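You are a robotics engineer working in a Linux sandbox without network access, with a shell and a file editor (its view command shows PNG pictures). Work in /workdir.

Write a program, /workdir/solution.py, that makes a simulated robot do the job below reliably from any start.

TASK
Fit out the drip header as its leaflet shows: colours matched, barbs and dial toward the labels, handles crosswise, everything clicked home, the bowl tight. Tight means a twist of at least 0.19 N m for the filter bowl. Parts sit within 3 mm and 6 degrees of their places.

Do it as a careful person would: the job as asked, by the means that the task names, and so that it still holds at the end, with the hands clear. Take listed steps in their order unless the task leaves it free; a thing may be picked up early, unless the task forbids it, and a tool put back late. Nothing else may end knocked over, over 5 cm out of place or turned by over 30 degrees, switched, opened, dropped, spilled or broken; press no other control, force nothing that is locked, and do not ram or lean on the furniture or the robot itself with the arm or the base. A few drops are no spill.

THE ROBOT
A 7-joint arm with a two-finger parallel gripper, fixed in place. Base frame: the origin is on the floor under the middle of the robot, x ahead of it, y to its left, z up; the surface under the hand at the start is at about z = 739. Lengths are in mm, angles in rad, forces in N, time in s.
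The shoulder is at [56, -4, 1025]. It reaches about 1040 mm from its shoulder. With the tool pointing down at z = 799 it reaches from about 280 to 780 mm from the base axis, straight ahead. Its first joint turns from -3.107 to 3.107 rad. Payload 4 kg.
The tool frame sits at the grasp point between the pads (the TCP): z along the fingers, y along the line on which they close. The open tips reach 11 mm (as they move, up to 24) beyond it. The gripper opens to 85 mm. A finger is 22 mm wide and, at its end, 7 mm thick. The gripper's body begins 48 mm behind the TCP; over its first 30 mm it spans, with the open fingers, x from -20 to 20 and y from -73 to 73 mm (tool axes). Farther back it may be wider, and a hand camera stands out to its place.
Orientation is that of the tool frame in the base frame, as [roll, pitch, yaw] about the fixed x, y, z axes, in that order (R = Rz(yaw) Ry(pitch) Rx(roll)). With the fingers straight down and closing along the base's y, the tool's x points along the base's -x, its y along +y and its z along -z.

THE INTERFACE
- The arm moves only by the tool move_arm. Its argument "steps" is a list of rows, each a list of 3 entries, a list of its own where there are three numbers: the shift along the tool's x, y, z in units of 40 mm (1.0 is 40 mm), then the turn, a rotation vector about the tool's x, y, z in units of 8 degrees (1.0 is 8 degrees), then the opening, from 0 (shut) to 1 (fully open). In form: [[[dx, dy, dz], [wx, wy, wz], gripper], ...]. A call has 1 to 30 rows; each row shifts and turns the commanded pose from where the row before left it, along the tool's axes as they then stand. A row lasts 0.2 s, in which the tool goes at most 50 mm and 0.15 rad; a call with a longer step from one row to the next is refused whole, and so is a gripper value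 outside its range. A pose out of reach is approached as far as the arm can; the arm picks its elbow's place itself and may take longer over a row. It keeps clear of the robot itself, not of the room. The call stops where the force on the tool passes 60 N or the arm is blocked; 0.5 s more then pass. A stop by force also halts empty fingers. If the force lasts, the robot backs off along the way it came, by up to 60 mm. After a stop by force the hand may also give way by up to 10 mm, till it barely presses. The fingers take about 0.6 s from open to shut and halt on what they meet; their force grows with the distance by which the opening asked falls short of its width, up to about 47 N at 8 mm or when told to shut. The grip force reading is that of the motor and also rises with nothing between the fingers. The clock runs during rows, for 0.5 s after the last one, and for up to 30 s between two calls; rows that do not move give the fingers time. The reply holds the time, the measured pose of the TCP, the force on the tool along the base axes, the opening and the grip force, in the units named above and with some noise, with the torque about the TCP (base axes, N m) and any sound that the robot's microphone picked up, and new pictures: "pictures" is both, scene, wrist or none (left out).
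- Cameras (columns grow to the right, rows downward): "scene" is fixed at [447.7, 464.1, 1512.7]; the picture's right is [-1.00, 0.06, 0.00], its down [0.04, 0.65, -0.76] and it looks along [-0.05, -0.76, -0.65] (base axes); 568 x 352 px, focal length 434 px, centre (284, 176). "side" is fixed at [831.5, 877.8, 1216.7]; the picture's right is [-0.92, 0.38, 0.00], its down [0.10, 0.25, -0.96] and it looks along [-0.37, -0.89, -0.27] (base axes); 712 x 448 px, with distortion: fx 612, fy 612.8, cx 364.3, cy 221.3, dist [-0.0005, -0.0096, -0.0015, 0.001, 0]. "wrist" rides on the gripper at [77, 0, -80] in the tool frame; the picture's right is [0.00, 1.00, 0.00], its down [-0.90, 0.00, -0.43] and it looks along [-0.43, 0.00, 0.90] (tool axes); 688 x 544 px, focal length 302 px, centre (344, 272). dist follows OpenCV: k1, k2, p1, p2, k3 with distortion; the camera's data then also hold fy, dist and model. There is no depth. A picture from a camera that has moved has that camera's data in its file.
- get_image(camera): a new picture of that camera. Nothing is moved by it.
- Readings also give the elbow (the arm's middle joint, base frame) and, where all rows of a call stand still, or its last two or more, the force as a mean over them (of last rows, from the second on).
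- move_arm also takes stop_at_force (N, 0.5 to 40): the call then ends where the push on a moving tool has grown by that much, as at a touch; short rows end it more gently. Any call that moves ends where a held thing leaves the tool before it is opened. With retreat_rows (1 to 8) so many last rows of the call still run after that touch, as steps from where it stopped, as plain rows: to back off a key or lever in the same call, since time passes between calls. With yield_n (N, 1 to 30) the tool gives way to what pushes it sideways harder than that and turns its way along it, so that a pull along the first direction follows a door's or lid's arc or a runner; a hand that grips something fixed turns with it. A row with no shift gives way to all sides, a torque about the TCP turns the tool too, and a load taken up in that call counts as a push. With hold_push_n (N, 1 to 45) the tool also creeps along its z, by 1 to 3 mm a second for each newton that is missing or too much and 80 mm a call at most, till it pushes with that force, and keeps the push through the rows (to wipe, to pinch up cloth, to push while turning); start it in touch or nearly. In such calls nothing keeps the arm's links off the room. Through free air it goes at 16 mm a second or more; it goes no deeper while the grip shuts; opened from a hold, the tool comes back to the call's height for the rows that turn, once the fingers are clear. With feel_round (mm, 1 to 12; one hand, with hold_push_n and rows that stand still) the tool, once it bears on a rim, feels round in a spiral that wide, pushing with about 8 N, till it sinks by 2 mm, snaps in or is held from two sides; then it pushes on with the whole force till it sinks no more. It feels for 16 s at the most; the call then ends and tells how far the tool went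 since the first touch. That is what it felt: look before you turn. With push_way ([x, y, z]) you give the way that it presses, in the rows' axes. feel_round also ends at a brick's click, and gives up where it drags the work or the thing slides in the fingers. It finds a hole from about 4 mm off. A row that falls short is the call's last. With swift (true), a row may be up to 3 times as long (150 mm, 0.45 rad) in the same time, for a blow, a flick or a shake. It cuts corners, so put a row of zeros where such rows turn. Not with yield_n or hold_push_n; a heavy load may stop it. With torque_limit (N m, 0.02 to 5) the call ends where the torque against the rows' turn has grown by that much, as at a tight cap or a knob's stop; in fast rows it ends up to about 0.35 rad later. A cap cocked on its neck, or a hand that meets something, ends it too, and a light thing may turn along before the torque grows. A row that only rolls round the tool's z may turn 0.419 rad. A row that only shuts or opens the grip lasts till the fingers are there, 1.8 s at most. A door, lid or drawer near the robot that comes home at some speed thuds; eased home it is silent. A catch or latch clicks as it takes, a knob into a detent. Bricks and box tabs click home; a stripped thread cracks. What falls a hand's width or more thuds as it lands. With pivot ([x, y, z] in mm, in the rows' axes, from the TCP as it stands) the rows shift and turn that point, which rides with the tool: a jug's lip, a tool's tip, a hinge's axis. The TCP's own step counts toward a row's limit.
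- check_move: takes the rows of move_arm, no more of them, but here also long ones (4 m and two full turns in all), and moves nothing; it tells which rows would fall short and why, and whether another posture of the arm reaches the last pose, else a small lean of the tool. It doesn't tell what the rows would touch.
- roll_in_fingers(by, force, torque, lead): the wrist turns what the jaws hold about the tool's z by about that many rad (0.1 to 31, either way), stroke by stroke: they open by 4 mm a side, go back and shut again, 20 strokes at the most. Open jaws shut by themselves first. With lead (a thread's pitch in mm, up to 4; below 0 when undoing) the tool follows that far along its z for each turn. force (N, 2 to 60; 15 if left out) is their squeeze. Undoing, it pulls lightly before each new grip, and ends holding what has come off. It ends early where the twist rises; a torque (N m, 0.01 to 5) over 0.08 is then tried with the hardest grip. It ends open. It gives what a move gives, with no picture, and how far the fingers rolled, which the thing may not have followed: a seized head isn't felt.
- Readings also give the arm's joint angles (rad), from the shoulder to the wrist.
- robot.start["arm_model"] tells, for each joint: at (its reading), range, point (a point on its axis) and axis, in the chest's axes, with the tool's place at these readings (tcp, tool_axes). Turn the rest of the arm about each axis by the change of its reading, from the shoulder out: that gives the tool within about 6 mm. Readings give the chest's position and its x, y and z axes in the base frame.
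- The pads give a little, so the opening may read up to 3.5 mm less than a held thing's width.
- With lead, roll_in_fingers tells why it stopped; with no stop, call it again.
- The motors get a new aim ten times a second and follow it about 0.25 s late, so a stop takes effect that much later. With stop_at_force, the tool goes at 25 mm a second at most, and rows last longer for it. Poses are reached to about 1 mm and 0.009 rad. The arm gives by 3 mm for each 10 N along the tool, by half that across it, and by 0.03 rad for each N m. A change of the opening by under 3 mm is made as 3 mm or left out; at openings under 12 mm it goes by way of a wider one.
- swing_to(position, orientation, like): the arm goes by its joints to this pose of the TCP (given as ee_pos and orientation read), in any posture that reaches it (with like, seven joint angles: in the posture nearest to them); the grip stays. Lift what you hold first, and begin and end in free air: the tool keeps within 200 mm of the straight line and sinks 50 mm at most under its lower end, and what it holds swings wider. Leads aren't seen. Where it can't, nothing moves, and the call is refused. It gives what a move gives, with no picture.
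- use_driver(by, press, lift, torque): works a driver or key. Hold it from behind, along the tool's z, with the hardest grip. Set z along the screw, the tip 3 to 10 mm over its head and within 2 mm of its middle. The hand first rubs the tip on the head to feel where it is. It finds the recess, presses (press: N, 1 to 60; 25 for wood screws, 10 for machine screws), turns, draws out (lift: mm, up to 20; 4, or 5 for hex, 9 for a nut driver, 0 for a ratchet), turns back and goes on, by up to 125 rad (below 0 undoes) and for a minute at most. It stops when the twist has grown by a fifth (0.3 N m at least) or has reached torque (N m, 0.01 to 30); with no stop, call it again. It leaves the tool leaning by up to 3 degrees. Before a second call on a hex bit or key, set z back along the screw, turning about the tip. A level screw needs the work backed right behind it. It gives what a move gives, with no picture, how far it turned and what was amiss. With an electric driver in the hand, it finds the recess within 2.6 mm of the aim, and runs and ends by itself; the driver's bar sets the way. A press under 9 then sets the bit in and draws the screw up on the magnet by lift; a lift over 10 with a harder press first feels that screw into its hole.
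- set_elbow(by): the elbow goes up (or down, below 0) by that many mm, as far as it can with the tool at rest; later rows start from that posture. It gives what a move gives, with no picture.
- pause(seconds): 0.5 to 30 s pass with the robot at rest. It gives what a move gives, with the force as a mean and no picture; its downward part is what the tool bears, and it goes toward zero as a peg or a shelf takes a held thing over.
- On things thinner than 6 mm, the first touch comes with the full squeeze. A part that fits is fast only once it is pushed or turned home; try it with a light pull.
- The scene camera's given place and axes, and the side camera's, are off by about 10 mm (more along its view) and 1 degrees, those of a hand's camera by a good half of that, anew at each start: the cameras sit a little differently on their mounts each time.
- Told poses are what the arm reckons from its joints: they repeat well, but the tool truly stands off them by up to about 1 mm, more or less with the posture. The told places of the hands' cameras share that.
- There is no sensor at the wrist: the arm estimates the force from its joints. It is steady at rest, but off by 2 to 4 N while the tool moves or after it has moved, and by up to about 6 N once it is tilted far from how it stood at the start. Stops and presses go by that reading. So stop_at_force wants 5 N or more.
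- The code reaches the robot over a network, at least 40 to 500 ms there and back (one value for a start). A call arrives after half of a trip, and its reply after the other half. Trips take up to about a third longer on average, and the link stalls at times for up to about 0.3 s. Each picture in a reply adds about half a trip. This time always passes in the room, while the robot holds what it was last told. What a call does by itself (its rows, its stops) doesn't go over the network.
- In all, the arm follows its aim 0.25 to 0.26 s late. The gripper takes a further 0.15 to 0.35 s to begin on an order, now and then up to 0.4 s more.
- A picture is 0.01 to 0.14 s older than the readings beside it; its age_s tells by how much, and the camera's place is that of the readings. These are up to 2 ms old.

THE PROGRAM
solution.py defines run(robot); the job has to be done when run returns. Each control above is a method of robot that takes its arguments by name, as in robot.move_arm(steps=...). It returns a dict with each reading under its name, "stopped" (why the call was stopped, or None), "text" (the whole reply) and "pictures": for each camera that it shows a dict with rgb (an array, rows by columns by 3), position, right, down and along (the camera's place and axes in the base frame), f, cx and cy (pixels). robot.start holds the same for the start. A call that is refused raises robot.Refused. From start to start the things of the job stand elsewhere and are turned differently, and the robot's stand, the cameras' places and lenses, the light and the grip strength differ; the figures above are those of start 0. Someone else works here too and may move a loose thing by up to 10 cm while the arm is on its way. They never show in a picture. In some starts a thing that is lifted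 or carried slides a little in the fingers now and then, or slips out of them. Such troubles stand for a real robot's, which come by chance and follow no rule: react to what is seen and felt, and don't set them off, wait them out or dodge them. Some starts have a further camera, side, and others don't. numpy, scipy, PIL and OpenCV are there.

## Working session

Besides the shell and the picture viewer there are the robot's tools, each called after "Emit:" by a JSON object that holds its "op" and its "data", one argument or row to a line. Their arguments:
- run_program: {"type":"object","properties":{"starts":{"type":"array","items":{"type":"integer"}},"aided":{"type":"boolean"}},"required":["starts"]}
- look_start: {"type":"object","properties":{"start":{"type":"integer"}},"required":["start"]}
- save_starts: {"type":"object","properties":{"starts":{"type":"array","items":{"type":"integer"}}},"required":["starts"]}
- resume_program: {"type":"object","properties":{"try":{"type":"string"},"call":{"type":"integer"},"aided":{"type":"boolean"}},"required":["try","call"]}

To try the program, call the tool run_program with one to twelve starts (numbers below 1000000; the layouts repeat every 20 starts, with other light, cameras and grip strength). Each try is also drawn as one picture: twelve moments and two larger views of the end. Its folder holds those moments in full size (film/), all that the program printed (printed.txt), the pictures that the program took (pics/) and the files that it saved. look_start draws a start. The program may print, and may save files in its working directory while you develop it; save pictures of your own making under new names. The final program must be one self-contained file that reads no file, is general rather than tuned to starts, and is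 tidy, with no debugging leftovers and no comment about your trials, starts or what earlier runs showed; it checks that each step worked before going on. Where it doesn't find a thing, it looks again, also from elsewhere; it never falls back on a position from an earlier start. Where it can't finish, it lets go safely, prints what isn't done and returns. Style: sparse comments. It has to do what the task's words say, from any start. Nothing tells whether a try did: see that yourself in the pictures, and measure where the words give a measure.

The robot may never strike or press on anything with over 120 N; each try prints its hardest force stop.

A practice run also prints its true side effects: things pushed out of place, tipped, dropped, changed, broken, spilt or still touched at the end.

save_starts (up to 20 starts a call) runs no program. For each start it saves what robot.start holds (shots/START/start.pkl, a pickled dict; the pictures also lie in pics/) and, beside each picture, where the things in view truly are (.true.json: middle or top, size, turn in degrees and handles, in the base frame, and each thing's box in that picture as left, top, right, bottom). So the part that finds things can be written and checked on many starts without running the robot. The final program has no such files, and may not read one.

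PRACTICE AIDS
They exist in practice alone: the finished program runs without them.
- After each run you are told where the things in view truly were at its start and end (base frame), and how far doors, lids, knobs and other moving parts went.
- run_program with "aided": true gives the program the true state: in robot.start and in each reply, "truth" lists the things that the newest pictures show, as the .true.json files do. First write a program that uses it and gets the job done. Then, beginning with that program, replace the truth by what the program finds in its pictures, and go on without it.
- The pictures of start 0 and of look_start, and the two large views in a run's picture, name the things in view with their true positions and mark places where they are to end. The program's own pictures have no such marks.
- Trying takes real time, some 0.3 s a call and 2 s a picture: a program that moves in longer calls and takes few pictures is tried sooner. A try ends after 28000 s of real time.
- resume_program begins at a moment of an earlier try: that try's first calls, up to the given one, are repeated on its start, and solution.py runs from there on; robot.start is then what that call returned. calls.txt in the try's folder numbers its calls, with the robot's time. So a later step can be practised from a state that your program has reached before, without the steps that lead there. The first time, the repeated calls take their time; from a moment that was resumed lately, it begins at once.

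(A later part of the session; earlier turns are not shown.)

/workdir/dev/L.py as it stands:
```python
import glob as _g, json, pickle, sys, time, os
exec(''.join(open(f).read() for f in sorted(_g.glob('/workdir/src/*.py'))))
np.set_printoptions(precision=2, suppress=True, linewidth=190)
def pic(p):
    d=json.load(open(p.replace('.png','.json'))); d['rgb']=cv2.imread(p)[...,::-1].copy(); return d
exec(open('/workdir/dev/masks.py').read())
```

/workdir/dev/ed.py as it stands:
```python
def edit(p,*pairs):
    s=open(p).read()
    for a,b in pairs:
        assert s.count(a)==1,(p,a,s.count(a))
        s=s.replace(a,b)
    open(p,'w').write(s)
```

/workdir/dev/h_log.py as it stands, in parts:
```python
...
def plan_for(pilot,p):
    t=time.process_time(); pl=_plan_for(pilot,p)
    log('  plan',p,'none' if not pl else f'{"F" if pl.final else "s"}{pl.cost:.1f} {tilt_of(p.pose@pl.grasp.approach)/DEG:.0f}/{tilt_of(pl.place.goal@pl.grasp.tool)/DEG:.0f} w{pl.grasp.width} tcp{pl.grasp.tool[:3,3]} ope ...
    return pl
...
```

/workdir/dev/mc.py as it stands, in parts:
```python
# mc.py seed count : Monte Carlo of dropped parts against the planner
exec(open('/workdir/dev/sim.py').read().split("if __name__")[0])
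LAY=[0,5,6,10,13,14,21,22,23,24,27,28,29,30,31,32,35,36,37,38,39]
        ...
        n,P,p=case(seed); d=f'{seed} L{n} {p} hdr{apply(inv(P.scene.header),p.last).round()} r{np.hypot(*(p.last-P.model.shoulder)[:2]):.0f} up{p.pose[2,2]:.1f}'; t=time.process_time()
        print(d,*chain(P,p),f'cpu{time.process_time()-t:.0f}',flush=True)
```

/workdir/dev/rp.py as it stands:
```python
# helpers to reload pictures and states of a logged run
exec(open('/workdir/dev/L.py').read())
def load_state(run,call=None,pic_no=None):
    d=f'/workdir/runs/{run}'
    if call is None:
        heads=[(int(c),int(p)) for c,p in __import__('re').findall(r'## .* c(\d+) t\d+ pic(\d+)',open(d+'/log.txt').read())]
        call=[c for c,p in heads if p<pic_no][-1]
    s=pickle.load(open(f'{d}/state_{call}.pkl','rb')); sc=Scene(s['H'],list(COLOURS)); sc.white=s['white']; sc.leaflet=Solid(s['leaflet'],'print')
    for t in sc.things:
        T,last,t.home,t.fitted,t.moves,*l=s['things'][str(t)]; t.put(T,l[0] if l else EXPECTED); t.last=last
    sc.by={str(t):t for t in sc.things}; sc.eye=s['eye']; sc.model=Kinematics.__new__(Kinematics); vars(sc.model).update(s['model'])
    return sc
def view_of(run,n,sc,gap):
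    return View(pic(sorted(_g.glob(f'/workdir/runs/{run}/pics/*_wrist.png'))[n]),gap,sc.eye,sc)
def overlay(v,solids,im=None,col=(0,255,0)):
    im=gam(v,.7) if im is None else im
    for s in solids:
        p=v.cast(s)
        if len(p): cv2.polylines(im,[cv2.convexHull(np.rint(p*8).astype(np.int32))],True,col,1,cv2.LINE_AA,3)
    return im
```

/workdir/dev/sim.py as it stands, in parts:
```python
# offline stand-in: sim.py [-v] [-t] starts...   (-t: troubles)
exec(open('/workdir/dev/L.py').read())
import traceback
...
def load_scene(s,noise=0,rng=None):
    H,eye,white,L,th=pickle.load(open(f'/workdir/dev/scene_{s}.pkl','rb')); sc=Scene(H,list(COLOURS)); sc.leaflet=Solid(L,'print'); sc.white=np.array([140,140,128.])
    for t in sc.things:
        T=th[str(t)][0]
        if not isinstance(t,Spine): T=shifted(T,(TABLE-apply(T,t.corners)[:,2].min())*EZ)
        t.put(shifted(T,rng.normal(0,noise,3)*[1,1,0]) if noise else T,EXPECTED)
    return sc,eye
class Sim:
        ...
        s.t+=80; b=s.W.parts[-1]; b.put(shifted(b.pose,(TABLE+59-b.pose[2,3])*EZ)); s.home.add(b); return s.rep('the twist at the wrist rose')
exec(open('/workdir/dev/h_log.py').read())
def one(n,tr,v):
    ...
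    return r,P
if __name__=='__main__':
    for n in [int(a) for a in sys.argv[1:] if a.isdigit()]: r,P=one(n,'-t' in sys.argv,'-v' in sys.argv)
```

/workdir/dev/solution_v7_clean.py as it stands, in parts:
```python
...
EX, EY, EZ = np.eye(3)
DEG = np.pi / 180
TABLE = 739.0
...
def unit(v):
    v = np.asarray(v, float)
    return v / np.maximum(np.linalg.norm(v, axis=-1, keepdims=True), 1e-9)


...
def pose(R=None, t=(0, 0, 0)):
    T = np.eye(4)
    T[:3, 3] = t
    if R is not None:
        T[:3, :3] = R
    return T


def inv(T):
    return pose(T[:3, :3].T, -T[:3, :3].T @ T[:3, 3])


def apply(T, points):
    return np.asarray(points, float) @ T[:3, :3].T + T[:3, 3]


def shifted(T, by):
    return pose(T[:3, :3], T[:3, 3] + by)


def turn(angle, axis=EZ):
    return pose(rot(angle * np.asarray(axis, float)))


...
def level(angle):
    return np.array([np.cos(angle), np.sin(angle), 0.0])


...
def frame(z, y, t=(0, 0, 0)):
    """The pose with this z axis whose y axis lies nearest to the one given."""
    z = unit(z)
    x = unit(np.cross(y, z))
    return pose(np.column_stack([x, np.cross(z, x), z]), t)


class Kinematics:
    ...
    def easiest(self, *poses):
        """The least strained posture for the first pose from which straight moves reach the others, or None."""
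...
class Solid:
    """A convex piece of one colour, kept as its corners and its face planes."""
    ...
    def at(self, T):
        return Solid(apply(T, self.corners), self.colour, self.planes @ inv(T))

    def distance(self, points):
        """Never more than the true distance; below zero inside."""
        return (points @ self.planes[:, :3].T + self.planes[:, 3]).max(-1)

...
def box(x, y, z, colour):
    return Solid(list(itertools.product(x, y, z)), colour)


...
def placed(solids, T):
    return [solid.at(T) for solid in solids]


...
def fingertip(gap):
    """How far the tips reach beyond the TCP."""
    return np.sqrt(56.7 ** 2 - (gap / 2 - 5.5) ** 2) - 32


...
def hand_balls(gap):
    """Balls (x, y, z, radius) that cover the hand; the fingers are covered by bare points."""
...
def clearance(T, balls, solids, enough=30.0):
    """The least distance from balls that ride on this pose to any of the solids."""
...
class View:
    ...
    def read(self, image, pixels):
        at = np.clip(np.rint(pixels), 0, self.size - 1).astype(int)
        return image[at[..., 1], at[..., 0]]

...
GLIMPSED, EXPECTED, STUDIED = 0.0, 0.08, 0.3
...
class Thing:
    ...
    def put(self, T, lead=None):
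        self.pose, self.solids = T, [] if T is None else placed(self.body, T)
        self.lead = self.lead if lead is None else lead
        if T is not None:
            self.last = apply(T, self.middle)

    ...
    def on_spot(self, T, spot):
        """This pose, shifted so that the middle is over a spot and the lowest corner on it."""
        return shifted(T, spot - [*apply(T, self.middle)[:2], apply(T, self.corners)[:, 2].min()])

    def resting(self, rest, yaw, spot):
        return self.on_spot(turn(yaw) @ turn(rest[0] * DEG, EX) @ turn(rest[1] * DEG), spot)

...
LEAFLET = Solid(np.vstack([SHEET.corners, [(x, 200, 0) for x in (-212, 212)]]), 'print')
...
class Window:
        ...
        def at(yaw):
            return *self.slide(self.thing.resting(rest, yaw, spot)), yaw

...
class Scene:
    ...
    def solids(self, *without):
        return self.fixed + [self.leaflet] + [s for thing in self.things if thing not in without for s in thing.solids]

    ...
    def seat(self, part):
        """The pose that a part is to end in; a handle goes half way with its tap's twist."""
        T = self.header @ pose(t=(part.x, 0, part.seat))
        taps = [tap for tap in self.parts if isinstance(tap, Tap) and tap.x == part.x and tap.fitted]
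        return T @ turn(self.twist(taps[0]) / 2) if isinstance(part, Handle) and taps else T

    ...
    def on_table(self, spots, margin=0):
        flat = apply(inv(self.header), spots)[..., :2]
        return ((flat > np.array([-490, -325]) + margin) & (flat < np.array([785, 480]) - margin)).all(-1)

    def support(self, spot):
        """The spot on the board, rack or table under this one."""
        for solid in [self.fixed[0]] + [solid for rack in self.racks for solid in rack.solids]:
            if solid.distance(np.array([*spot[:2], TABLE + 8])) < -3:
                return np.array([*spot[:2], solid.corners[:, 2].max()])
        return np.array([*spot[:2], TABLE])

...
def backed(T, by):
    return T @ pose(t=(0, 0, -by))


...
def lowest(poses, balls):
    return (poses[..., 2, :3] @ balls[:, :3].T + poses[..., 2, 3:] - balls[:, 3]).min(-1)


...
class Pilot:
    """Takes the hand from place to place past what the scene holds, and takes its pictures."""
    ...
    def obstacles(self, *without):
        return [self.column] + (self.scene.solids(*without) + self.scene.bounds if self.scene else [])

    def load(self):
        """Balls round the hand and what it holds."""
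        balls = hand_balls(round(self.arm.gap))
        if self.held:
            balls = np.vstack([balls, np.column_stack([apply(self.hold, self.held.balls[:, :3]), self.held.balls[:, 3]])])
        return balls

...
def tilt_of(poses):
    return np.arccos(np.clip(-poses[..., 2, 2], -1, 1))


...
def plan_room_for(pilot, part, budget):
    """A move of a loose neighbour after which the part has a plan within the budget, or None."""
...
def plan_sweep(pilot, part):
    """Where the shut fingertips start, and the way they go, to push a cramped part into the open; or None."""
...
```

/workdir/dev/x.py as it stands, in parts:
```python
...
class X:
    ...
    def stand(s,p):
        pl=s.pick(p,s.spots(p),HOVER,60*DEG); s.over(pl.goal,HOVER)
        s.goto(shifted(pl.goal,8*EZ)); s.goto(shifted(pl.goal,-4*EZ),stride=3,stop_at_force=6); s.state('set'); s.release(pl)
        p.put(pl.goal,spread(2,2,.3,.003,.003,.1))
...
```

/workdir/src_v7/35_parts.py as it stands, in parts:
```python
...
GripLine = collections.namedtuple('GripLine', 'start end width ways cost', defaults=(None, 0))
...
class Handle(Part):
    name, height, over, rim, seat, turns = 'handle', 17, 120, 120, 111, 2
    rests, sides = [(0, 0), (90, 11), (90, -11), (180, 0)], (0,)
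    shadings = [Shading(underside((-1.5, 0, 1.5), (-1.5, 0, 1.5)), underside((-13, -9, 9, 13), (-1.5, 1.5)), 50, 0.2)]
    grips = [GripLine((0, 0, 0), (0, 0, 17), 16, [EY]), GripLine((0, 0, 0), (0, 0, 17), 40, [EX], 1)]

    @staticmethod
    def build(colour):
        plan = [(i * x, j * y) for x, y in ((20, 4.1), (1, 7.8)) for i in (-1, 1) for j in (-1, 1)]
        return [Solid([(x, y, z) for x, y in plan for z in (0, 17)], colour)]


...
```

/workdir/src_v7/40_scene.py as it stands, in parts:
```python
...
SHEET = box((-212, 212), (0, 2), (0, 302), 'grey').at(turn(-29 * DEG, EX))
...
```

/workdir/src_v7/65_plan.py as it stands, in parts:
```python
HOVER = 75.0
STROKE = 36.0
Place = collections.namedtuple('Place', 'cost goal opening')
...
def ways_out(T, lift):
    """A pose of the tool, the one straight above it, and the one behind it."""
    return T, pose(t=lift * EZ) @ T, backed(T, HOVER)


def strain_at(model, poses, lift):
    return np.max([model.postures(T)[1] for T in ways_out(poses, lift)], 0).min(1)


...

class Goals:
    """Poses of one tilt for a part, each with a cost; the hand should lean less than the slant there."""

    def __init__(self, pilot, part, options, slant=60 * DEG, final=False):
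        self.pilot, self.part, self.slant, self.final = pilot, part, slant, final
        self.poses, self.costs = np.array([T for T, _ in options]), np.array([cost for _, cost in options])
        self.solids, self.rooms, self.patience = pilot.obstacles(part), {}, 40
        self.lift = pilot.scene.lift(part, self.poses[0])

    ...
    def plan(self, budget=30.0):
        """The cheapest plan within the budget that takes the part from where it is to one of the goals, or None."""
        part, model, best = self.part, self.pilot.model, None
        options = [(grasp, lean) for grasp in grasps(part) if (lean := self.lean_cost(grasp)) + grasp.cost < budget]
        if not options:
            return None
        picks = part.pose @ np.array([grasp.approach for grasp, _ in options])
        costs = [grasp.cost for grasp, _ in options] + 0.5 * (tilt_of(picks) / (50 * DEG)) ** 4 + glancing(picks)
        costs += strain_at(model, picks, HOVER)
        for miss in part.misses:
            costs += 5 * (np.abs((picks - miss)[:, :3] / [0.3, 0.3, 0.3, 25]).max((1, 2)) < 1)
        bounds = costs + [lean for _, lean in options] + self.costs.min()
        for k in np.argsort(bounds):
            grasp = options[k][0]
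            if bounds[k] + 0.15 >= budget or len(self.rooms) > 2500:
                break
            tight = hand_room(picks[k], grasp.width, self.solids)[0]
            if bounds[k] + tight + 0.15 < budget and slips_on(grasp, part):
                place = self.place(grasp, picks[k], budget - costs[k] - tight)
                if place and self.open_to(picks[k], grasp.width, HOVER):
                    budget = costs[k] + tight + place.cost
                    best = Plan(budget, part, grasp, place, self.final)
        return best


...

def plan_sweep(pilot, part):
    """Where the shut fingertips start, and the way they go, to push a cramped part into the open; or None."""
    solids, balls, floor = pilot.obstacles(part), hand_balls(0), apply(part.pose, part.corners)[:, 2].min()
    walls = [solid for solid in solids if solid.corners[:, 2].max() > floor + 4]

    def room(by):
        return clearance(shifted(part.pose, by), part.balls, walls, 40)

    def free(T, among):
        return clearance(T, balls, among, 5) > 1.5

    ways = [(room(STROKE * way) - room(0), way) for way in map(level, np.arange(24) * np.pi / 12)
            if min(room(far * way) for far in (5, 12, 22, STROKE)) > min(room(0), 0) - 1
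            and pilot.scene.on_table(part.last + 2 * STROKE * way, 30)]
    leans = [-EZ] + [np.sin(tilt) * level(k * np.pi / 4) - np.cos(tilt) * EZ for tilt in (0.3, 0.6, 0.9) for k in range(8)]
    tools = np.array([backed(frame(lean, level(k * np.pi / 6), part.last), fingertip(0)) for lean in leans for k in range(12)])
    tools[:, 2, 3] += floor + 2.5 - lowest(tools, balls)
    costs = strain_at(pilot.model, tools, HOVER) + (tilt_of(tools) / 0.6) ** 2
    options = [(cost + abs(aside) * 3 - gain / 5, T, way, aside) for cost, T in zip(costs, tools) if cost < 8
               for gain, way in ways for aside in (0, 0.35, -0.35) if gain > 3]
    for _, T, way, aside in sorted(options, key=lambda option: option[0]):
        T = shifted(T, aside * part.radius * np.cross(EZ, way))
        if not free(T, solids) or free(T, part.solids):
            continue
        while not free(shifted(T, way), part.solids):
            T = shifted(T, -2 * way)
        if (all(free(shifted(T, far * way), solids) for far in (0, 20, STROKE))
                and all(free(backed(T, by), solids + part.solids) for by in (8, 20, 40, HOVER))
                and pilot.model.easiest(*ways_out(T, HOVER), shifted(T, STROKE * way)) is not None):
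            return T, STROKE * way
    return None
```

View /tmp/m.png

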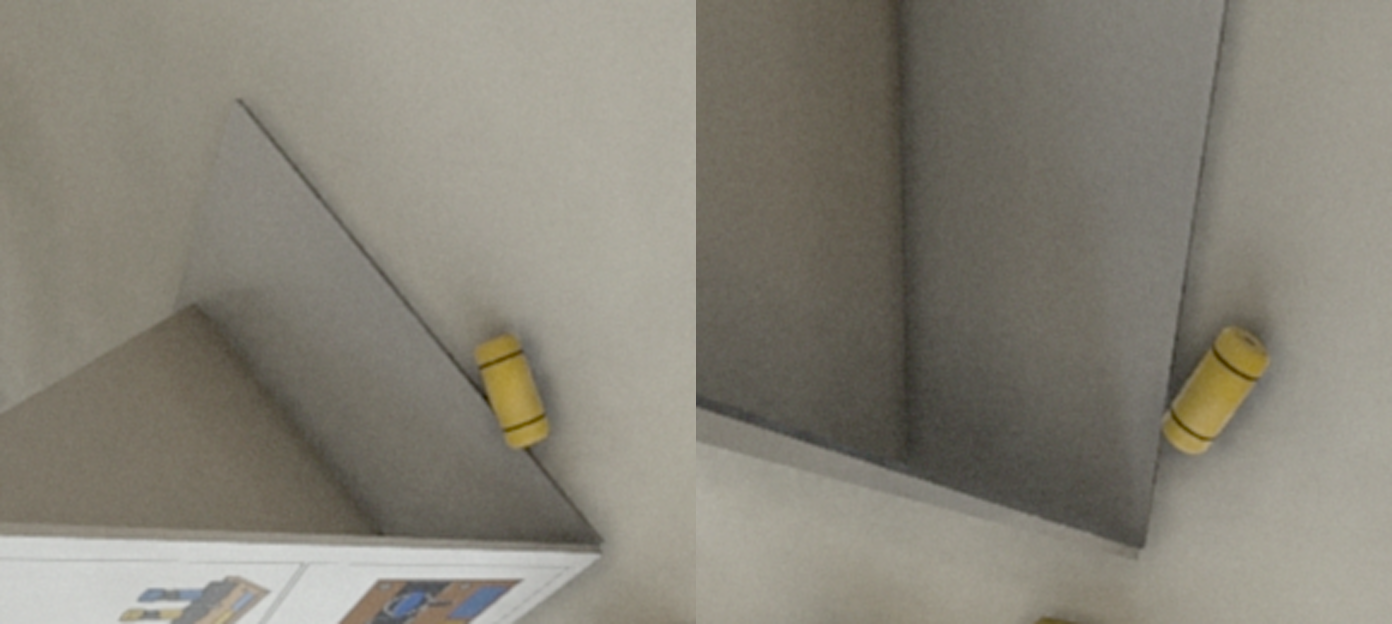

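```bash
cd /workdir; grep -n "leaflet\|LEAFLET" src/*.py dev/h_log.py dev/sim.py dev/rp.py | cut -c1-170; cat > /tmp/s97b.py <<'E'
exec(open('/workdir/dev/rp.py').read())
run='027_start97'
sc=load_state(run,181)
c=sc.leaflet.corners
o=(c[0]+c[4])/2; L=frame(np.cross(c[9]-c[8],c[8]-c[0])*-1,c[8]-c[0],o); print(apply(inv(L),c))
STAND=[box((-212,212),(0,14),(0,302),'print').at(turn(-29*DEG,EX)),box((-212,212),(0,200),(-15,2.5),'print'),Solid(LEAFLET.corners*[0.63,1,1],'print')]
class R: start=pickle.load(open('/workdir/shots/17/start.pkl','rb'))
P=Pilot(R); P.scene=sc; P.model=P.arm.model=sc.model; P.eye=sc.eye
sc.leaflet=STAND[2].at(L); sc.fixed=sc.fixed+placed(STAND[:2],L)
p=sc.by['yellow cartridge']
t=time.time(); pl=plan_for(P,p); print(time.time()-t, pl and (pl.cost,pl.final,pl.grasp.width,tilt_of(p.pose@pl.grasp.approach)/DEG))
s=plan_sweep(P,p)
if s:
    T,st=s; H=inv(sc.header)
    print((H@T)[:3], st@sc.header[:3,:3], apply(H,p.last))
    print([round(clearance(shifted(T,st*k/12),hand_balls(0),p.solids,5),1) for k in range(13)])
E
OMP_NUM_THREADS=1 python3 /tmp/s97b.py
```

```text
src/00_base.py:1:"""Fits out the drip header: cartridges, taps, handles, gauge, spine, disc pack and bowl, in the leaflet's order.
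src/35_parts.py:231:    """All parts in the leaflet's order, for outlets whose labels have these colours."""
src/40_scene.py:6:LEAFLET = Solid(np.vstack([SHEET.corners, [(x, 200, 0) for x in (-212, 212)]]), 'print')
src/40_scene.py:9:def find_leaflet(views, header):
src/40_scene.py:10:    """The pose of the leaflet's lower edge, where the table's colour ends, or None."""
src/40_scene.py:136:        self.leaflet = box((-200, 560), (140, 500), (0, 275), 'print').at(header)
src/40_scene.py:141:        return self.fixed + [self.leaflet] + [s for thing in self.things if thing not in without for s in thing.solids]
src/40_scene.py:194:        return clearance(T, thing.balls, [self.leaflet, *self.fixed[:3], *loose] if in_hole else self.solids(thing), 0) > -7
src/60_survey.py:23:    """Finds the header, the camera's true place, the leaflet and the things on the table."""
src/60_survey.py:40:    if (leaflet := find_leaflet(views, header)) is not None:
src/60_survey.py:41:        scene.leaflet = LEAFLET.at(leaflet)
src/70_job.py:285:    """Works through the leaflet's steps."""
dev/h_log.py:41:    return dict(model=D.P.model,H=sc.header,eye=D.P.eye,white=sc.white,leaflet=sc.leaflet.corners,opening=D.P.arm.opening,
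dev/sim.py:7:    H,eye,white,L,th=pickle.load(open(f'/workdir/dev/scene_{s}.pkl','rb')); sc=Scene(H,list(COLOURS)); sc.leaflet=Solid(L,'print'); sc.white=np.array([140,14
dev/sim.py:28:        own=[(x,t) for t in s.W.things for x in t.solids]+[(x,None) for x in s.W.fixed+s.W.labels+[s.W.leaflet]+placed(finger_solids(round(s.gap)),T)]
dev/sim.py:62:        for name,sol in [('fixed',s.W.fixed+[s.W.leaflet])]+[(str(t),t.solids) for t in s.W.things if t is not s.held]:
dev/rp.py:8:    s=pickle.load(open(f'{d}/state_{call}.pkl','rb')); sc=Scene(s['H'],list(COLOURS)); sc.white=s['white']; sc.leaflet=Solid(s['leaflet'],'print')
[[ 212.      0.      0.  ]
 [ 212.    146.41 -264.14]
 [ 212.      1.75    0.97]
 [ 212.    148.16 -263.17]
 [-212.      0.     -0.  ]
 [-212.    146.41 -264.14]
 [-212.      1.75    0.97]
 [-212.    148.16 -263.17]
 [ 212.    200.      0.  ]
 [-212.    200.      0.  ]]
2.6275954246520996 None
[[  0.55  -0.63  -0.55 326.51]
 [ -0.32  -0.77   0.55 185.16]
 [ -0.77  -0.13  -0.62  29.28]] [25.45 25.46  0.  ] [308.79 202.88   6.87]
[np.float64(1.4), np.float64(1.9), np.float64(2.4), np.float64(2.9), np.float64(3.4), np.float64(3.8), np.float64(4.1), np.float64(4.3), np.float64(4.6), 5, 5, 5, 5]
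```

```bash
cd /workdir; sed -i 's/c\[8\]-c\[0\])\*-1,/c[8]-c[0]),/' /tmp/s97b.py; OMP_NUM_THREADS=1 python3 /tmp/s97b.py
```

```text
[[-212.      0.      0.  ]
 [-212.    146.41  264.14]
 [-212.      1.75   -0.97]
 [-212.    148.16  263.17]
 [ 212.      0.      0.  ]
 [ 212.    146.41  264.14]
 [ 212.      1.75   -0.97]
 [ 212.    148.16  263.17]
 [-212.    200.      0.  ]
 [ 212.    200.      0.  ]]
2.6461305618286133 None
[[  0.85   0.34  -0.4  315.46]
 [  0.49  -0.77   0.4  227.5 ]
 [ -0.17  -0.54  -0.83  28.07]] [  9.32 -34.77   0.  ] [308.79 202.88   6.87]
[np.float64(2.9), np.float64(0.2), np.float64(-1.3), np.float64(-2.7), np.float64(-4.9), np.float64(-6.3), np.float64(-5.9), np.float64(-5.1), np.float64(-6.4), np.float64(-5.5), np.float64(-5.5), np.float64(-4.7), np.float64(-3.8)]
```

```bash
cd /workdir; cat dev/ed.py; python3 - <<'E'
import sys; sys.path.insert(0,'dev')
from ed import edit
edit('src/40_scene.py',
("""LEAFLET = Solid(np.vstack([SHEET.corners, [(x, 200, 0) for x in (-212, 212)]]), 'print')
""","""LEAFLET = [box((-212, 212), (0, 14), (0, 302), 'print').at(turn(-29 * DEG, EX)), box((-212, 212), (0, 200), (-15, 2.5), 'print'),
           Solid([(x, y, z) for x in (-135, 135) for y, z in ((0, 0), (146, 264), (200, 0))], 'print')]
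"""),
("self.leaflet = box((-200, 560), (140, 500), (0, 275), 'print').at(header)","self.leaflet = [box((-200, 560), (140, 500), (0, 275), 'print').at(header)]"),
("self.fixed + [self.leaflet] + [s","self.fixed + self.leaflet + [s"),
("[self.leaflet, *self.fixed[:3], *loose] if in_hole","self.leaflet + self.fixed[:3] + loose if in_hole"))
edit('src/60_survey.py',("scene.leaflet = LEAFLET.at(leaflet)","scene.leaflet = placed(LEAFLET, leaflet)"))
edit('dev/h_log.py',("leaflet=sc.leaflet.corners,","leaflet=[s.corners for s in sc.leaflet],"))
edit('dev/sim.py',("sc.leaflet=Solid(L,'print')","sc.leaflet=stand(L)"),("s.W.labels+[s.W.leaflet]","s.W.labels+s.W.leaflet"),("s.W.fixed+[s.W.leaflet]","s.W.fixed+s.W.leaflet"))
edit('dev/rp.py',("sc.leaflet=Solid(s['leaflet'],'print')","sc.leaflet=stand(s['leaflet'])"))
open('dev/L.py','a').write('''def stand(c):
    if isinstance(c,list): return [Solid(x,'print') for x in c]
    return placed(LEAFLET,frame(np.cross(c[9]-c[8],c[8]-c[0]),c[8]-c[0],(c[0]+c[4])/2))
''')
E
grep -n "'print'" src/*.py | cut -c1-200; cat src/30_header.py | head -30
```

```text
def edit(p,*pairs):
    s=open(p).read()
    for a,b in pairs:
        assert s.count(a)==1,(p,a,s.count(a))
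        s=s.replace(a,b)
    open(p,'w').write(s)
src/40_scene.py:6:LEAFLET = [box((-212, 212), (0, 14), (0, 302), 'print').at(turn(-29 * DEG, EX)), box((-212, 212), (0, 200), (-15, 2.5), 'print'),
src/40_scene.py:7:           Solid([(x, y, z) for x in (-135, 135) for y, z in ((0, 0), (146, 264), (200, 0))], 'print')]
src/40_scene.py:61:            same, kin = (self.paint([s for s in known if s.colour in group]) for group in ((colour, 'print'), KIN[colour]))
src/40_scene.py:137:        self.leaflet = [box((-200, 560), (140, 500), (0, 275), 'print').at(header)]
src/40_scene.py:138:        self.bounds = [box((800, 900), (-900, 600), (-100, 900), 'print').at(header),
src/40_scene.py:139:                       box((-900, 900), (520, 600), (-100, 900), 'print').at(header)]
src/40_scene.py:221:        known = [s for s in self.solids(thing) + self.labels if alike(s.colour, thing.colour) or s.colour == 'print']
src/55_pilot.py:9:        self.column = rod(60, TABLE - 50, self.model.shoulder[2] + 60, 'print', 12).at(pose(t=self.model.shoulder * [1, 1, 0]))


# The header's frame lies on the table under the filter head: x along the pipe to the outlets, y away from the labels.
BOARD_TOP = 15.0
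GAUGE_X = 68.0
OUTLET_X = (132.0, 196.0, 260.0, 324.0)
LABELS = [(x, -60.0, 28.0, 13.0) for x in OUTLET_X] + [(0.0, -60.0, 28.0, 10.0)]
ALONG_PIPE = pose(t=(0, 0, 35)) @ turn(np.pi / 2, EY)
HEADER = [box((-63, 362), (-76.5, 41.5), (0, BOARD_TOP), 'wood'),
          rod(18.5, -63, -42, 'blue', 12).at(ALONG_PIPE), rod(18.5, -42, 362, 'black', 12).at(ALONG_PIPE),
          rod(26, BOARD_TOP, 59, 'black', 16), rod(22, 59, 70, 'black', 16),
          rod(11, 50, 71, 'yellow', 12).at(pose(t=(GAUGE_X, 0, 0)))]
HEADER += [rod(radius, 40, top, 'black', 12).at(pose(t=(x, 0, 0))) for x in OUTLET_X for radius, top in ((18, 59), (12, 73))]
HEADER += [box((x - 5, x + 5), (-22, 22), (BOARD_TOP, 46), 'grey') for x in (42, 164, 292)]


def label_points(label, inset, count=5):
    x, y, half_x, half_y = label
    grid = np.array(list(itertools.product(np.linspace(-1, 1, count), (-1, 0, 1))))
    return np.column_stack([grid * [half_x - inset, half_y - inset] + [x, y], np.full(len(grid), BOARD_TOP)])


def spot_header(view):
    """A rough pose of the header and the colours of its labels, or None."""
    patches = []
    for colour in COLOURS:
        closed = cv2.morphologyEx(view.mask(colour).astype(np.uint8), cv2.MORPH_CLOSE, np.ones((3, 3)))
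        for pixels in view.blobs(closed, 60):
            flat = view.on_level(pixels, TABLE + BOARD_TOP)
            if 35 < max(cv2.minAreaRect(flat[:, :2].astype(np.float32))[1]) < 75:
```

```bash
cd /workdir; cat > dev/t_cramp.py <<'E'
# t_cramp.py first last : parts lying against things; is there a plan, at once or after simulated sweeps?
exec(open('/workdir/dev/sim.py').read().split("exec(open('/workdir/dev/h_log.py')")[0])
SC=sorted(int(f.split('_')[-1][:-4]) for f in _g.glob('/workdir/dev/scene_*.pkl'))
def case(i):
    rng=np.random.default_rng(i); n=SC[i%len(SC)]
    r=Sim(n); P=Pilot(r); P.scene,P.eye=load_scene(n); sc=P.scene
    k=rng.choice(16,p=np.array([1,1,1,1,1,1,1,1,1,1,1,1,2,2,1.5,1.5])/19); part=sc.parts[k]; home=part.last
    for p in sc.parts[:k]: p.put(sc.seat(p)); p.fitted=True
    rests=[x for x in part.rests if x[0]] ; solids=sc.solids(part)
    while True:
        spot=(home+(sc.seat(part)[:3,3]-home)*rng.uniform(0,1)+rng.normal(0,45,3))*[1,1,0]+TABLE*EZ
        T=part.resting(rests[rng.integers(len(rests))],rng.uniform(0,6.3),sc.support(spot))
        walls=[s for s in solids if s.corners[:,2].max()>sc.support(spot)[2]+2]
        if not sc.on_table(spot,30) or clearance(T,part.balls,walls)<0: continue
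        way=level(rng.uniform(0,6.3))
        for far in range(120):
            N=shifted(T,way)
            if clearance(N,part.balls,walls)<0.3: break
            T=N
        else: continue
        if abs(sc.support(apply(T,part.middle))[2]-sc.support(spot)[2])<1: break
    part.put(T,STUDIED); part.misses=[]
    return n,P,part
def push(P,part,T,stroke):
    sc=P.scene; balls=hand_balls(0); far=np.linalg.norm(stroke); floor=apply(part.pose,part.corners)[:,2].min()
    walls=[s for s in sc.solids(part) if s.corners[:,2].max()>floor+2]; r0=min(clearance(part.pose,part.balls,walls),0)
    T=shifted(T,np.random.default_rng(int(T[0,3]*100)).normal(0,.8,3))
    for d in np.arange(0,far,.7):
        U=shifted(T,stroke*d/far); pts=apply(U,balls[:,:3]); keep=part.pose
        for it in range(12):
            D=np.array([s.distance(pts)-balls[:,3] for s in part.solids]); j,i=np.unravel_index(D.argmin(),D.shape)
            if D[j,i]>-.2: break
            s=part.solids[j]; nrm=s.planes[(s.planes[:,:3]@pts[i]+s.planes[:,3]).argmax(),:3]; h=nrm*[1,1,0]
            if np.linalg.norm(h)<.45: part.put(keep); return U
            v=-unit(h)*min(-D[j,i]/np.linalg.norm(h),1.0); arm=np.cross(pts[i]-part.last,unit(v))[2]; c2=(.55*part.radius)**2
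            share=c2/(c2+arm**2); w=np.linalg.norm(v)*share*arm/c2
            N=pose(t=part.last+v*share)@turn(w)@pose(t=-part.last)@part.pose
            for _ in range(3):
                c=clearance(N,part.balls,walls,2)
                if c>r0-.3: break
                g=unit([clearance(shifted(N,.5*e),part.balls,walls,4)-c for e in (EX,EY)]+[0]); N=shifted(N,g*(r0-c))
            part.put(N)
        else: part.put(keep); return U
    part.put(part.on_spot(part.pose,sc.support(part.last)))
    return U
def solve(P,part):
    out=[]
    for k in range(7):
        plan=plan_for(P,part)
        if plan and plan.cost<=14: return out+[f'plan{plan.cost:.0f}'],True
        room=plan_room_for(P,part,plan.cost-5 if plan else 25)
        if room or plan: return out+['room' if room else f'plan{plan.cost:.0f}'],True
        s=plan_sweep(P,part)
        if not s: return out+['stuck'],False
        if 'missed' in globals(): part.misses.append(s[0])
        a=part.last; push(P,part,*s); out.append(f'sweep{np.linalg.norm(s[1]):.0f}:{np.linalg.norm(part.last-a):.0f}')
    return out,False
if __name__=='__main__':
    ids=range(int(sys.argv[1]),int(sys.argv[2])) if len(sys.argv)==3 else map(int,sys.argv[2:])
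    for i in ids:
        n,P,part=case(i); at=apply(inv(P.scene.header),part.last).round(); t=time.process_time(); r=np.hypot(*(part.last-P.model.shoulder)[:2])
        out,ok=solve(P,part); print(i,'ok ' if ok else 'BAD',n,part,at,f'r{r:.0f}',*out,f'cpu{time.process_time()-t:.0f}',flush=True)
E
export OMP_NUM_THREADS=1; (timeout 560 python3 dev/t_cramp.py 0 100 > /tmp/c_a0.txt 2>&1 &) ; timeout 560 python3 dev/t_cramp.py 100 200 > /tmp/c_a1.txt 2>&1; cat /tmp/c_a?.txt | grep -c " ok "; cat /tmp/c_a?.txt | grep "BAD\|sweep\|Error"
```

```text
176
1 ok  5 green handle [370. -14.   9.] r532 sweep36:30 plan14 cpu3
3 ok  10 green cartridge [218.  53.   7.] r606 sweep36:21 plan10 cpu8
6 BAD 21 yellow handle [376. 290.   8.] r776 sweep36:0 sweep36:0 sweep36:0 sweep36:0 sweep36:0 sweep36:0 sweep36:0 cpu6
16 ok  35 yellow handle [382. -18.   8.] r455 sweep36:0 sweep36:1 sweep36:7 plan13 cpu6
26 ok  14 green handle [270. 204.   8.] r727 sweep36:2 plan11 cpu1
39 BAD 37 green handle [280. -33.  23.] r422 sweep36:27 sweep36:0 sweep36:0 sweep36:0 sweep36:0 sweep36:0 sweep36:0 cpu39
55 ok  30 spine [-72. -29.   8.] r753 sweep36:31 sweep36:33 plan12 cpu15
59 BAD 36 blue handle [276. -39.  23.] r536 sweep36:7 sweep36:0 sweep36:0 sweep36:0 sweep36:0 sweep36:0 sweep36:0 cpu40
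62 BAD 39 blue handle [352. -37.  23.] r429 sweep36:8 sweep36:0 sweep36:0 sweep36:0 sweep36:0 sweep36:0 sweep36:0 cpu30
68 BAD 14 green handle [246.  50.   8.] r572 stuck cpu4
70 ok  22 blue tap [439. -18.  17.] r576 sweep36:3 sweep36:28 plan9 cpu20
73 BAD 27 green handle [245. -38.  23.] r484 sweep36:0 sweep36:7 sweep36:2 sweep36:0 sweep36:0 sweep36:0 sweep36:0 cpu38
86 BAD 6 blue handle [320. -28.  23.] r442 sweep36:0 sweep36:0 sweep36:0 sweep36:0 sweep36:0 sweep36:0 sweep36:0 cpu34
88 BAD 13 blue cartridge [320. -30.  22.] r473 sweep36:0 sweep36:0 sweep36:0 sweep36:0 sweep36:0 sweep36:0 sweep36:0 cpu43
89 BAD 14 yellow handle [204. -85.   8.] r435 sweep36:0 sweep36:0 sweep36:0 sweep36:0 sweep36:0 sweep36:0 sweep36:0 cpu26
92 ok  23 blue handle [448. -94.   8.] r558 sweep36:29 plan12 cpu5
104 BAD 39 spine [12. 54.  7.] r560 stuck cpu5
112 ok  22 yellow cartridge [303. -30.  22.] r511 sweep36:11 sweep36:27 plan8 cpu19
124 BAD 38 spine [-78. -15.   7.] r614 stuck cpu4
130 BAD 13 red handle [499. -12.   8.] r529 sweep36:6 sweep36:3 sweep36:15 sweep36:7 sweep36:3 sweep36:6 sweep36:8 cpu45
135 ok  24 yellow handle [180. -96.   8.] r358 sweep36:23 plan9 cpu8
150 ok  10 red cartridge [157.  56.   7.] r643 sweep36:20 plan9 cpu10
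151 BAD 13 green handle [ 463. -101.    8.] r434 sweep36:3 sweep36:4 sweep36:21 sweep36:3 sweep36:21 sweep36:18 sweep36:22 cpu44
154 BAD 22 blue handle [294. -44.  23.] r495 sweep36:3 sweep36:8 sweep36:0 sweep36:0 sweep36:0 sweep36:0 sweep36:0 cpu24
160 ok  30 yellow handle [539. -24.   9.] r429 sweep36:28 plan13 cpu7
161 BAD 31 red handle [340.  62.   8.] r583 sweep36:0 sweep36:0 sweep36:0 sweep36:0 sweep36:0 sweep36:0 sweep36:0 cpu34
169 ok  5 green handle [482. -18.   8.] r573 sweep36:0 sweep36:28 plan11 cpu13
171 ok  10 green cartridge [173.  55.   7.] r633 sweep36:23 plan8 cpu9
175 BAD 22 yellow handle [104.  63.   8.] r585 sweep36:3 sweep36:16 sweep36:10 sweep36:9 sweep36:3 sweep36:0 sweep36:0 cpu19
177 BAD 24 green handle [164. -32.  23.] r420 sweep36:0 sweep36:0 sweep36:0 sweep36:0 sweep36:0 sweep36:0 sweep36:0 cpu45
180 BAD 29 yellow handle [167.  62.   8.] r584 sweep36:20 sweep36:10 sweep36:5 sweep36:8 sweep36:0 sweep36:0 sweep36:0 cpu26
195 BAD 21 red cartridge [225.  56.   7.] r514 stuck cpu8
```

```bash
cd /workdir; python3 - <<'E'
import sys; sys.path.insert(0,'dev')
from ed import edit
s=open('src/65_plan.py').read()
a=s.index('def plan_sweep')
s=s[:a]+'''def plan_sweep(pilot, part):
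    """Where the shut fingertips start, and the way they go, to push a cramped part into the open; or None."""
    solids, balls, floor = pilot.obstacles(part), hand_balls(0), apply(part.pose, part.corners)[:, 2].min()
    walls = [solid for solid in solids if solid.corners[:, 2].max() > floor + 4]

    def room(by):
        return clearance(shifted(part.pose, by), part.balls, walls, 40)

    def free(T, among):
        return clearance(T, balls, among, 5) > 1.5

    def start_of(T, way):
        """Where the tool stands clear of the part before it pushes well into it on its way to this pose."""
        if not free(T, solids) or clearance(T, balls, part.solids, 0) > -3:
            return None
        while not free(shifted(T, way), part.solids):
            T = shifted(T, -2 * way)
        return T if all(free(backed(T, by), solids + part.solids) for by in (0, 8, 20, 40, HOVER)) else None

    strokes = [(far / 40 - (room(far * way) - room(0)) / 5, way, far) for way in map(level, np.arange(24) * np.pi / 12) for far in STROKES
               if min(room(by * way) for by in np.arange(5, far, 8)) > min(room(0), 0) - 1 and room(far * way) > room(0) + 3
               and pilot.scene.on_table(part.last + (far + 36) * way, 30)]
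    leans = [-EZ] + [np.sin(tilt) * level(k * np.pi / 4) - np.cos(tilt) * EZ for tilt in (0.3, 0.6, 0.9) for k in range(8)]
    tools = np.array([backed(frame(lean, level(k * np.pi / 6), part.last), fingertip(0)) for lean in leans for k in range(12)])
    tools[:, 2, 3] += floor + 2.5 - lowest(tools, balls)
    costs = strain_at(pilot.model, tools, HOVER) + (tilt_of(tools) / 0.6) ** 2 + missed(part, tools)
    options = [(cost + abs(aside) * 3 + effort, T, way, far, aside) for cost, T in zip(costs, tools) if cost < 8
               for effort, way, far in strokes for aside in (0, 0.35, -0.35, 0.7, -0.7)]
    for _, T, way, far, aside in sorted(options, key=lambda option: option[0]):
        T = start_of(shifted(T, aside * part.radius * np.cross(EZ, way)), way)
        if (T is not None and all(free(shifted(T, by * way), solids) for by in np.arange(far, 0, -12))
                and pilot.model.easiest(*ways_out(T, HOVER), shifted(T, far * way)) is not None):
            return T, far * way
    return None
'''
open('src/65_plan.py','w').write(s)
edit('src/65_plan.py',("STROKE = 36.0","STROKES = (36, 72)"),
("""        costs += strain_at(model, picks, HOVER)
        for miss in part.misses:
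            costs += 5 * (np.abs((picks - miss)[:, :3] / [0.3, 0.3, 0.3, 25]).max((1, 2)) < 1)
""","""        costs += strain_at(model, picks, HOVER) + missed(part, picks)
"""),
('''class Goals:''','''def missed(part, poses):
    """The cost of going at a part again in a way that has failed."""
    return sum(5 * (np.abs((poses - miss)[:, :3] / [0.3, 0.3, 0.3, 25]).max((1, 2)) < 1) for miss in part.misses)


class Goals:'''))
E
export OMP_NUM_THREADS=1; A=$(cat /tmp/c_a?.txt | grep "BAD\|sweep" | cut -d' ' -f1); echo $A > /tmp/hard.txt; (timeout 570 python3 dev/t_cramp.py - $(echo $A | cut -d' ' -f1-16) > /tmp/c_b0.txt 2>&1 &) ; timeout 570 python3 dev/t_cramp.py - $(echo $A | cut -d' ' -f17-) > /tmp/c_b1.txt 2>&1; sleep 5; cat /tmp/c_b?.txt
```

```text
1 ok  5 green handle [370. -14.   9.] r532 sweep72:36 sweep72:30 plan10 cpu9
3 ok  10 green cartridge [218.  53.   7.] r606 sweep72:60 plan7 cpu15
6 BAD 21 yellow handle [376. 290.   8.] r776 sweep72:0 sweep72:0 sweep72:0 sweep72:0 sweep72:0 sweep72:0 sweep72:0 cpu10
16 ok  35 yellow handle [382. -18.   8.] r455 sweep72:12 sweep72:0 sweep72:0 sweep72:52 plan8 cpu10
26 BAD 14 green handle [270. 204.   8.] r727 sweep72:47 sweep36:26 sweep36:27 stuck cpu2
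39 BAD 37 green handle [280. -33.  23.] r422 sweep72:0 sweep72:0 sweep72:0 sweep72:0 sweep72:0 sweep72:0 sweep72:0 cpu67
55 BAD 30 spine [-72. -29.   8.] r753 stuck cpu10
59 BAD 36 blue handle [276. -39.  23.] r536 sweep72:0 sweep72:0 sweep72:0 sweep72:0 sweep72:0 sweep72:0 sweep72:0 cpu45
62 BAD 39 blue handle [352. -37.  23.] r429 sweep72:41 sweep72:6 sweep72:9 sweep72:8 sweep72:30 sweep72:7 sweep36:6 cpu16
68 BAD 14 green handle [246.  50.   8.] r572 sweep72:51 sweep72:30 sweep72:32 sweep72:32 sweep72:26 sweep72:0 sweep72:38 cpu80
70 ok  22 blue tap [439. -18.  17.] r576 sweep72:30 plan7 cpu10
73 BAD 27 green handle [245. -38.  23.] r484 sweep72:18 sweep72:16 sweep72:29 sweep72:19 sweep72:15 sweep72:0 sweep72:0 cpu45
86 BAD 6 blue handle [320. -28.  23.] r442 sweep72:0 sweep72:0 sweep72:0 sweep72:0 sweep72:0 sweep72:0 sweep72:0 cpu80
88 ok  13 blue cartridge [320. -30.  22.] r473 sweep72:20 plan9 cpu11
99 ok  32 green handle [305. -29.  24.] r498 sweep72:43 sweep72:60 plan11 cpu28
104 BAD 39 spine [12. 54.  7.] r560 stuck cpu12
112 ok  22 yellow cartridge [303. -30.  22.] r511 sweep72:42 sweep72:41 plan8 cpu23
124 BAD 38 spine [-78. -15.   7.] r614 stuck cpu3
130 ok  13 red handle [499. -12.   8.] r529 sweep72:55 plan13 cpu6
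135 BAD 24 yellow handle [180. -96.   8.] r358 sweep72:0 sweep72:0 sweep72:0 sweep72:0 sweep72:0 sweep72:0 sweep72:0 cpu70
150 ok  10 red cartridge [157.  56.   7.] r643 sweep36:20 plan9 cpu13
151 ok  13 green handle [ 463. -101.    8.] r434 sweep72:45 sweep72:47 sweep72:18 sweep72:43 sweep72:43 sweep72:61 plan9 cpu35
154 BAD 22 blue handle [294. -44.  23.] r495 sweep72:3 sweep72:8 sweep72:0 sweep72:33 sweep72:2 sweep72:22 sweep72:26 cpu19
160 ok  30 yellow handle [539. -24.   9.] r429 sweep72:38 plan8 cpu9
161 BAD 31 red handle [340.  62.   8.] r583 sweep72:0 sweep72:0 sweep72:0 sweep72:0 sweep72:0 sweep72:0 sweep72:0 cpu31
169 ok  5 green handle [482. -18.   8.] r573 sweep72:1 sweep72:42 sweep72:18 sweep72:0 sweep72:56 plan9 cpu44
171 ok  10 green cartridge [173.  55.   7.] r633 sweep72:56 plan8 cpu14
175 BAD 22 yellow handle [104.  63.   8.] r585 sweep72:3 sweep72:16 sweep72:1 sweep72:5 sweep72:20 sweep72:2 sweep72:5 cpu19
177 BAD 24 green handle [164. -32.  23.] r420 sweep72:0 sweep72:0 sweep72:0 sweep72:0 sweep72:0 sweep72:0 sweep72:0 cpu109
180 ok  29 yellow handle [167.  62.   8.] r584 sweep72:47 sweep72:11 sweep72:50 plan10 cpu15
195 BAD 21 red cartridge [225.  56.   7.] r514 stuck cpu14
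```

```bash
cd /workdir; cat > /tmp/z.py <<'E'
import sys
ids=sys.argv[1:]
__name__='x'
exec(open('/workdir/dev/t_cramp.py').read())
for i in map(int,ids):
    n,P,part=case(i); H=inv(P.scene.header); s=plan_sweep(P,part)
    print('==',i,part,apply(H,part.last),'x',(H@part.pose)[:3,0],'z',(H@part.pose)[:3,2])
    if not s: continue
    T,st=s; print(' tool z',(H@T)[:3,2],'y',(H@T)[:3,1],'stroke',st@P.scene.header[:3,:3])
    print(' ',np.array([clearance(shifted(T,unit(st)*k),hand_balls(0),part.solids,5) for k in range(0,24,2)]))
    print(' tips',apply(H@T,[(x,y,fingertip(0)) for x in (-11,11) for y in (-7,7)]).tolist().__repr__()[:0],apply(H@T,[(x,y,fingertip(0)) for x in (-11,11) for y in (-7,7)]).round().tolist())
    U=push(P,part,T,st); print(' went',np.linalg.norm((U-T)[:3,3]))
E
OMP_NUM_THREADS=1 python3 /tmp/z.py 39 135 161 6 177
```

```text
== 39 green handle [279.99 -32.56  22.85] x [-0.8   0.57 -0.19] z [0.58 0.81 0.  ]
 tool z [-0.4   0.4  -0.83] y [-0.92 -0.17  0.36] stroke [ 62.31 -36.07   0.  ]
  [ 1.92  1.18  0.43 -0.32 -1.06 -1.81 -2.45 -2.64 -2.83 -3.02 -3.21 -3.4 ]
 tips  [[254.0, -21.0, 27.0], [242.0, -23.0, 32.0], [254.0, -41.0, 18.0], [242.0, -43.0, 23.0]]
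 went 7.650168160558455
== 135 yellow handle [179.75 -95.57   7.99] x [-0.81  0.55 -0.19] z [0.56 0.83 0.  ]
 tool z [ 0.3  -0.   -0.96] y [ 0.  1. -0.] stroke [ 62.33 -36.04   0.  ]
  [ 3.25  1.48  0.73 -0.01 -0.76 -1.51 -2.26 -3.   -3.73 -3.87 -4.02 -4.17]
 tips  [[157.0, -101.0, 9.0], [157.0, -87.0, 9.0], [136.0, -101.0, 3.0], [136.0, -87.0, 3.0]]
 went 9.635644894078794
== 161 red handle [340.44  61.7    7.97] x [ 0.77  0.61 -0.19] z [ 0.62 -0.78  0.  ]
 tool z [-0.21 -0.21 -0.96] y [ 0.85 -0.52 -0.07] stroke [-62.36  35.99   0.  ]
  [ 2.56  1.79  0.28 -1.07 -1.34 -2.4  -4.26 -4.97 -5.42 -6.02 -6.29 -5.99]
 tips  [[357.0, 49.0, 10.0], [369.0, 42.0, 9.0], [368.0, 67.0, 4.0], [380.0, 60.0, 3.0]]
 went 4.918805823333618
== 6 yellow handle [375.58 290.03   7.9 ] x [-0.68  0.7  -0.19] z [0.72 0.7  0.  ]
 tool z [-0.55  0.55 -0.62] y [-0.77 -0.63  0.13] stroke [ 36.03 -62.34   0.  ]
  [ 1.92  1.2   0.47 -0.26 -1.52 -3.42 -4.23 -4.96 -5.68 -5.86 -5.86 -5.9 ]
 tips  [[360.0, 330.0, 22.0], [350.0, 321.0, 24.0], [367.0, 318.0, 5.0], [357.0, 309.0, 7.0]]
 went 5.331506249277112
== 177 green handle [163.66 -32.1   22.85] x [ 0.93 -0.31 -0.19] z [-0.31 -0.95  0.  ]
 tool z [-0.4   0.4  -0.83] y [-0.92 -0.17  0.36] stroke [ 69.54 -18.68   0.  ]
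  [ 1.78  0.57 -0.07 -0.71 -2.67 -4.01 -4.01 -4.53 -5.28 -5.41 -5.41 -5.41]
 tips  [[131.0, -19.0, 27.0], [119.0, -21.0, 32.0], [131.0, -38.0, 18.0], [119.0, -41.0, 23.0]]
 went 3.148357436947724
```

```bash
cd /workdir; python3 - <<'E'
import sys; sys.path.insert(0,'dev')
from ed import edit
edit('src/65_plan.py',
('''        """Where the tool stands clear of the part before it pushes well into it on its way to this pose."""
        if not free(T, solids) or clearance(T, balls, part.solids, 0) > -3:
            return None
        while not free(shifted(T, way), part.solids):
            T = shifted(T, -2 * way)
        return T if all(free(backed(T, by), solids + part.solids) for by in (0, 8, 20, 40, HOVER)) else None
''','''        """Where the tool stands just clear of the part on its way to this pose, if it then meets it squarely."""
        if not free(T, solids) or free(T, part.solids):
            return None
        while not free(T, part.solids):
            T = shifted(T, -way)
        square = clearance(shifted(T, 8 * way), balls, part.solids, 0) < -3
        return T if square and all(free(backed(T, by), solids + part.solids) for by in (0, 8, 20, 40, HOVER)) else None
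'''))
edit('src/35_parts.py',
("""    grips = [GripLine((0, 0, 0), (0, 0, 17), 16, [EY]), GripLine((0, 0, 0), (0, 0, 17), 40, [EX], 1)]
""","""    grips = [GripLine((0, 0, 0), (0, 0, 17), 16, [EY]), GripLine((0, 0, 0), (0, 0, 17), 40, [EX], 1),
             GripLine((-12, 0, 8.5), (12, 0, 8.5), 17, [EZ], 2)]
"""))
E
export OMP_NUM_THREADS=1; A=$(cat /tmp/hard.txt); (timeout 570 python3 dev/t_cramp.py - $(echo $A | cut -d' ' -f1-16) > /tmp/c_b0.txt 2>&1 &) ; timeout 570 python3 dev/t_cramp.py - $(echo $A | cut -d' ' -f17-) > /tmp/c_b1.txt 2>&1; sleep 25; cat /tmp/c_b?.txt
```

```text
1 ok  5 green handle [370. -14.   9.] r532 sweep72:49 plan11 cpu6
3 ok  10 green cartridge [218.  53.   7.] r606 sweep72:62 plan7 cpu18
6 ok  21 yellow handle [376. 290.   8.] r776 plan12 cpu1
16 BAD 35 yellow handle [382. -18.   8.] r455 sweep72:0 sweep72:0 sweep72:0 sweep72:0 sweep72:0 sweep72:0 sweep72:0 cpu44
26 ok  14 green handle [270. 204.   8.] r727 sweep72:48 sweep36:29 sweep36:28 plan12 cpu2
39 BAD 37 green handle [280. -33.  23.] r422 sweep72:55 sweep72:22 sweep36:20 sweep72:25 sweep36:20 sweep72:22 sweep36:21 cpu97
55 BAD 30 spine [-72. -29.   8.] r753 stuck cpu7
59 BAD 36 blue handle [276. -39.  23.] r536 sweep72:11 sweep72:0 sweep72:0 sweep72:10 sweep72:5 sweep72:2 sweep72:13 cpu58
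99 BAD 32 green handle [305. -29.  24.] r498 stuck cpu20
104 BAD 39 spine [12. 54.  7.] r560 stuck cpu14
112 ok  22 yellow cartridge [303. -30.  22.] r511 sweep72:66 plan7 cpu11
124 BAD 38 spine [-78. -15.   7.] r614 stuck cpu4
130 ok  13 red handle [499. -12.   8.] r529 plan10 cpu1
135 ok  24 yellow handle [180. -96.   8.] r358 plan14 cpu1
150 ok  10 red cartridge [157.  56.   7.] r643 sweep36:19 plan8 cpu11
151 ok  13 green handle [ 463. -101.    8.] r434 plan9 cpu1
154 ok  22 blue handle [294. -44.  23.] r495 sweep72:0 sweep72:0 sweep72:29 plan10 cpu9
160 ok  30 yellow handle [539. -24.   9.] r429 sweep72:34 plan9 cpu14
161 ok  31 red handle [340.  62.   8.] r583 plan12 cpu1
169 ok  5 green handle [482. -18.   8.] r573 sweep72:55 plan9 cpu17
171 ok  10 green cartridge [173.  55.   7.] r633 sweep72:49 plan13 cpu14
175 ok  22 yellow handle [104.  63.   8.] r585 plan10 cpu1
177 BAD 24 green handle [164. -32.  23.] r420 sweep72:0 sweep72:0 sweep72:0 sweep72:0 sweep72:0 sweep72:0 sweep72:0 cpu108
180 ok  29 yellow handle [167.  62.   8.] r584 plan11 cpu1
195 BAD 21 red cartridge [225.  56.   7.] r514 stuck cpu14
```

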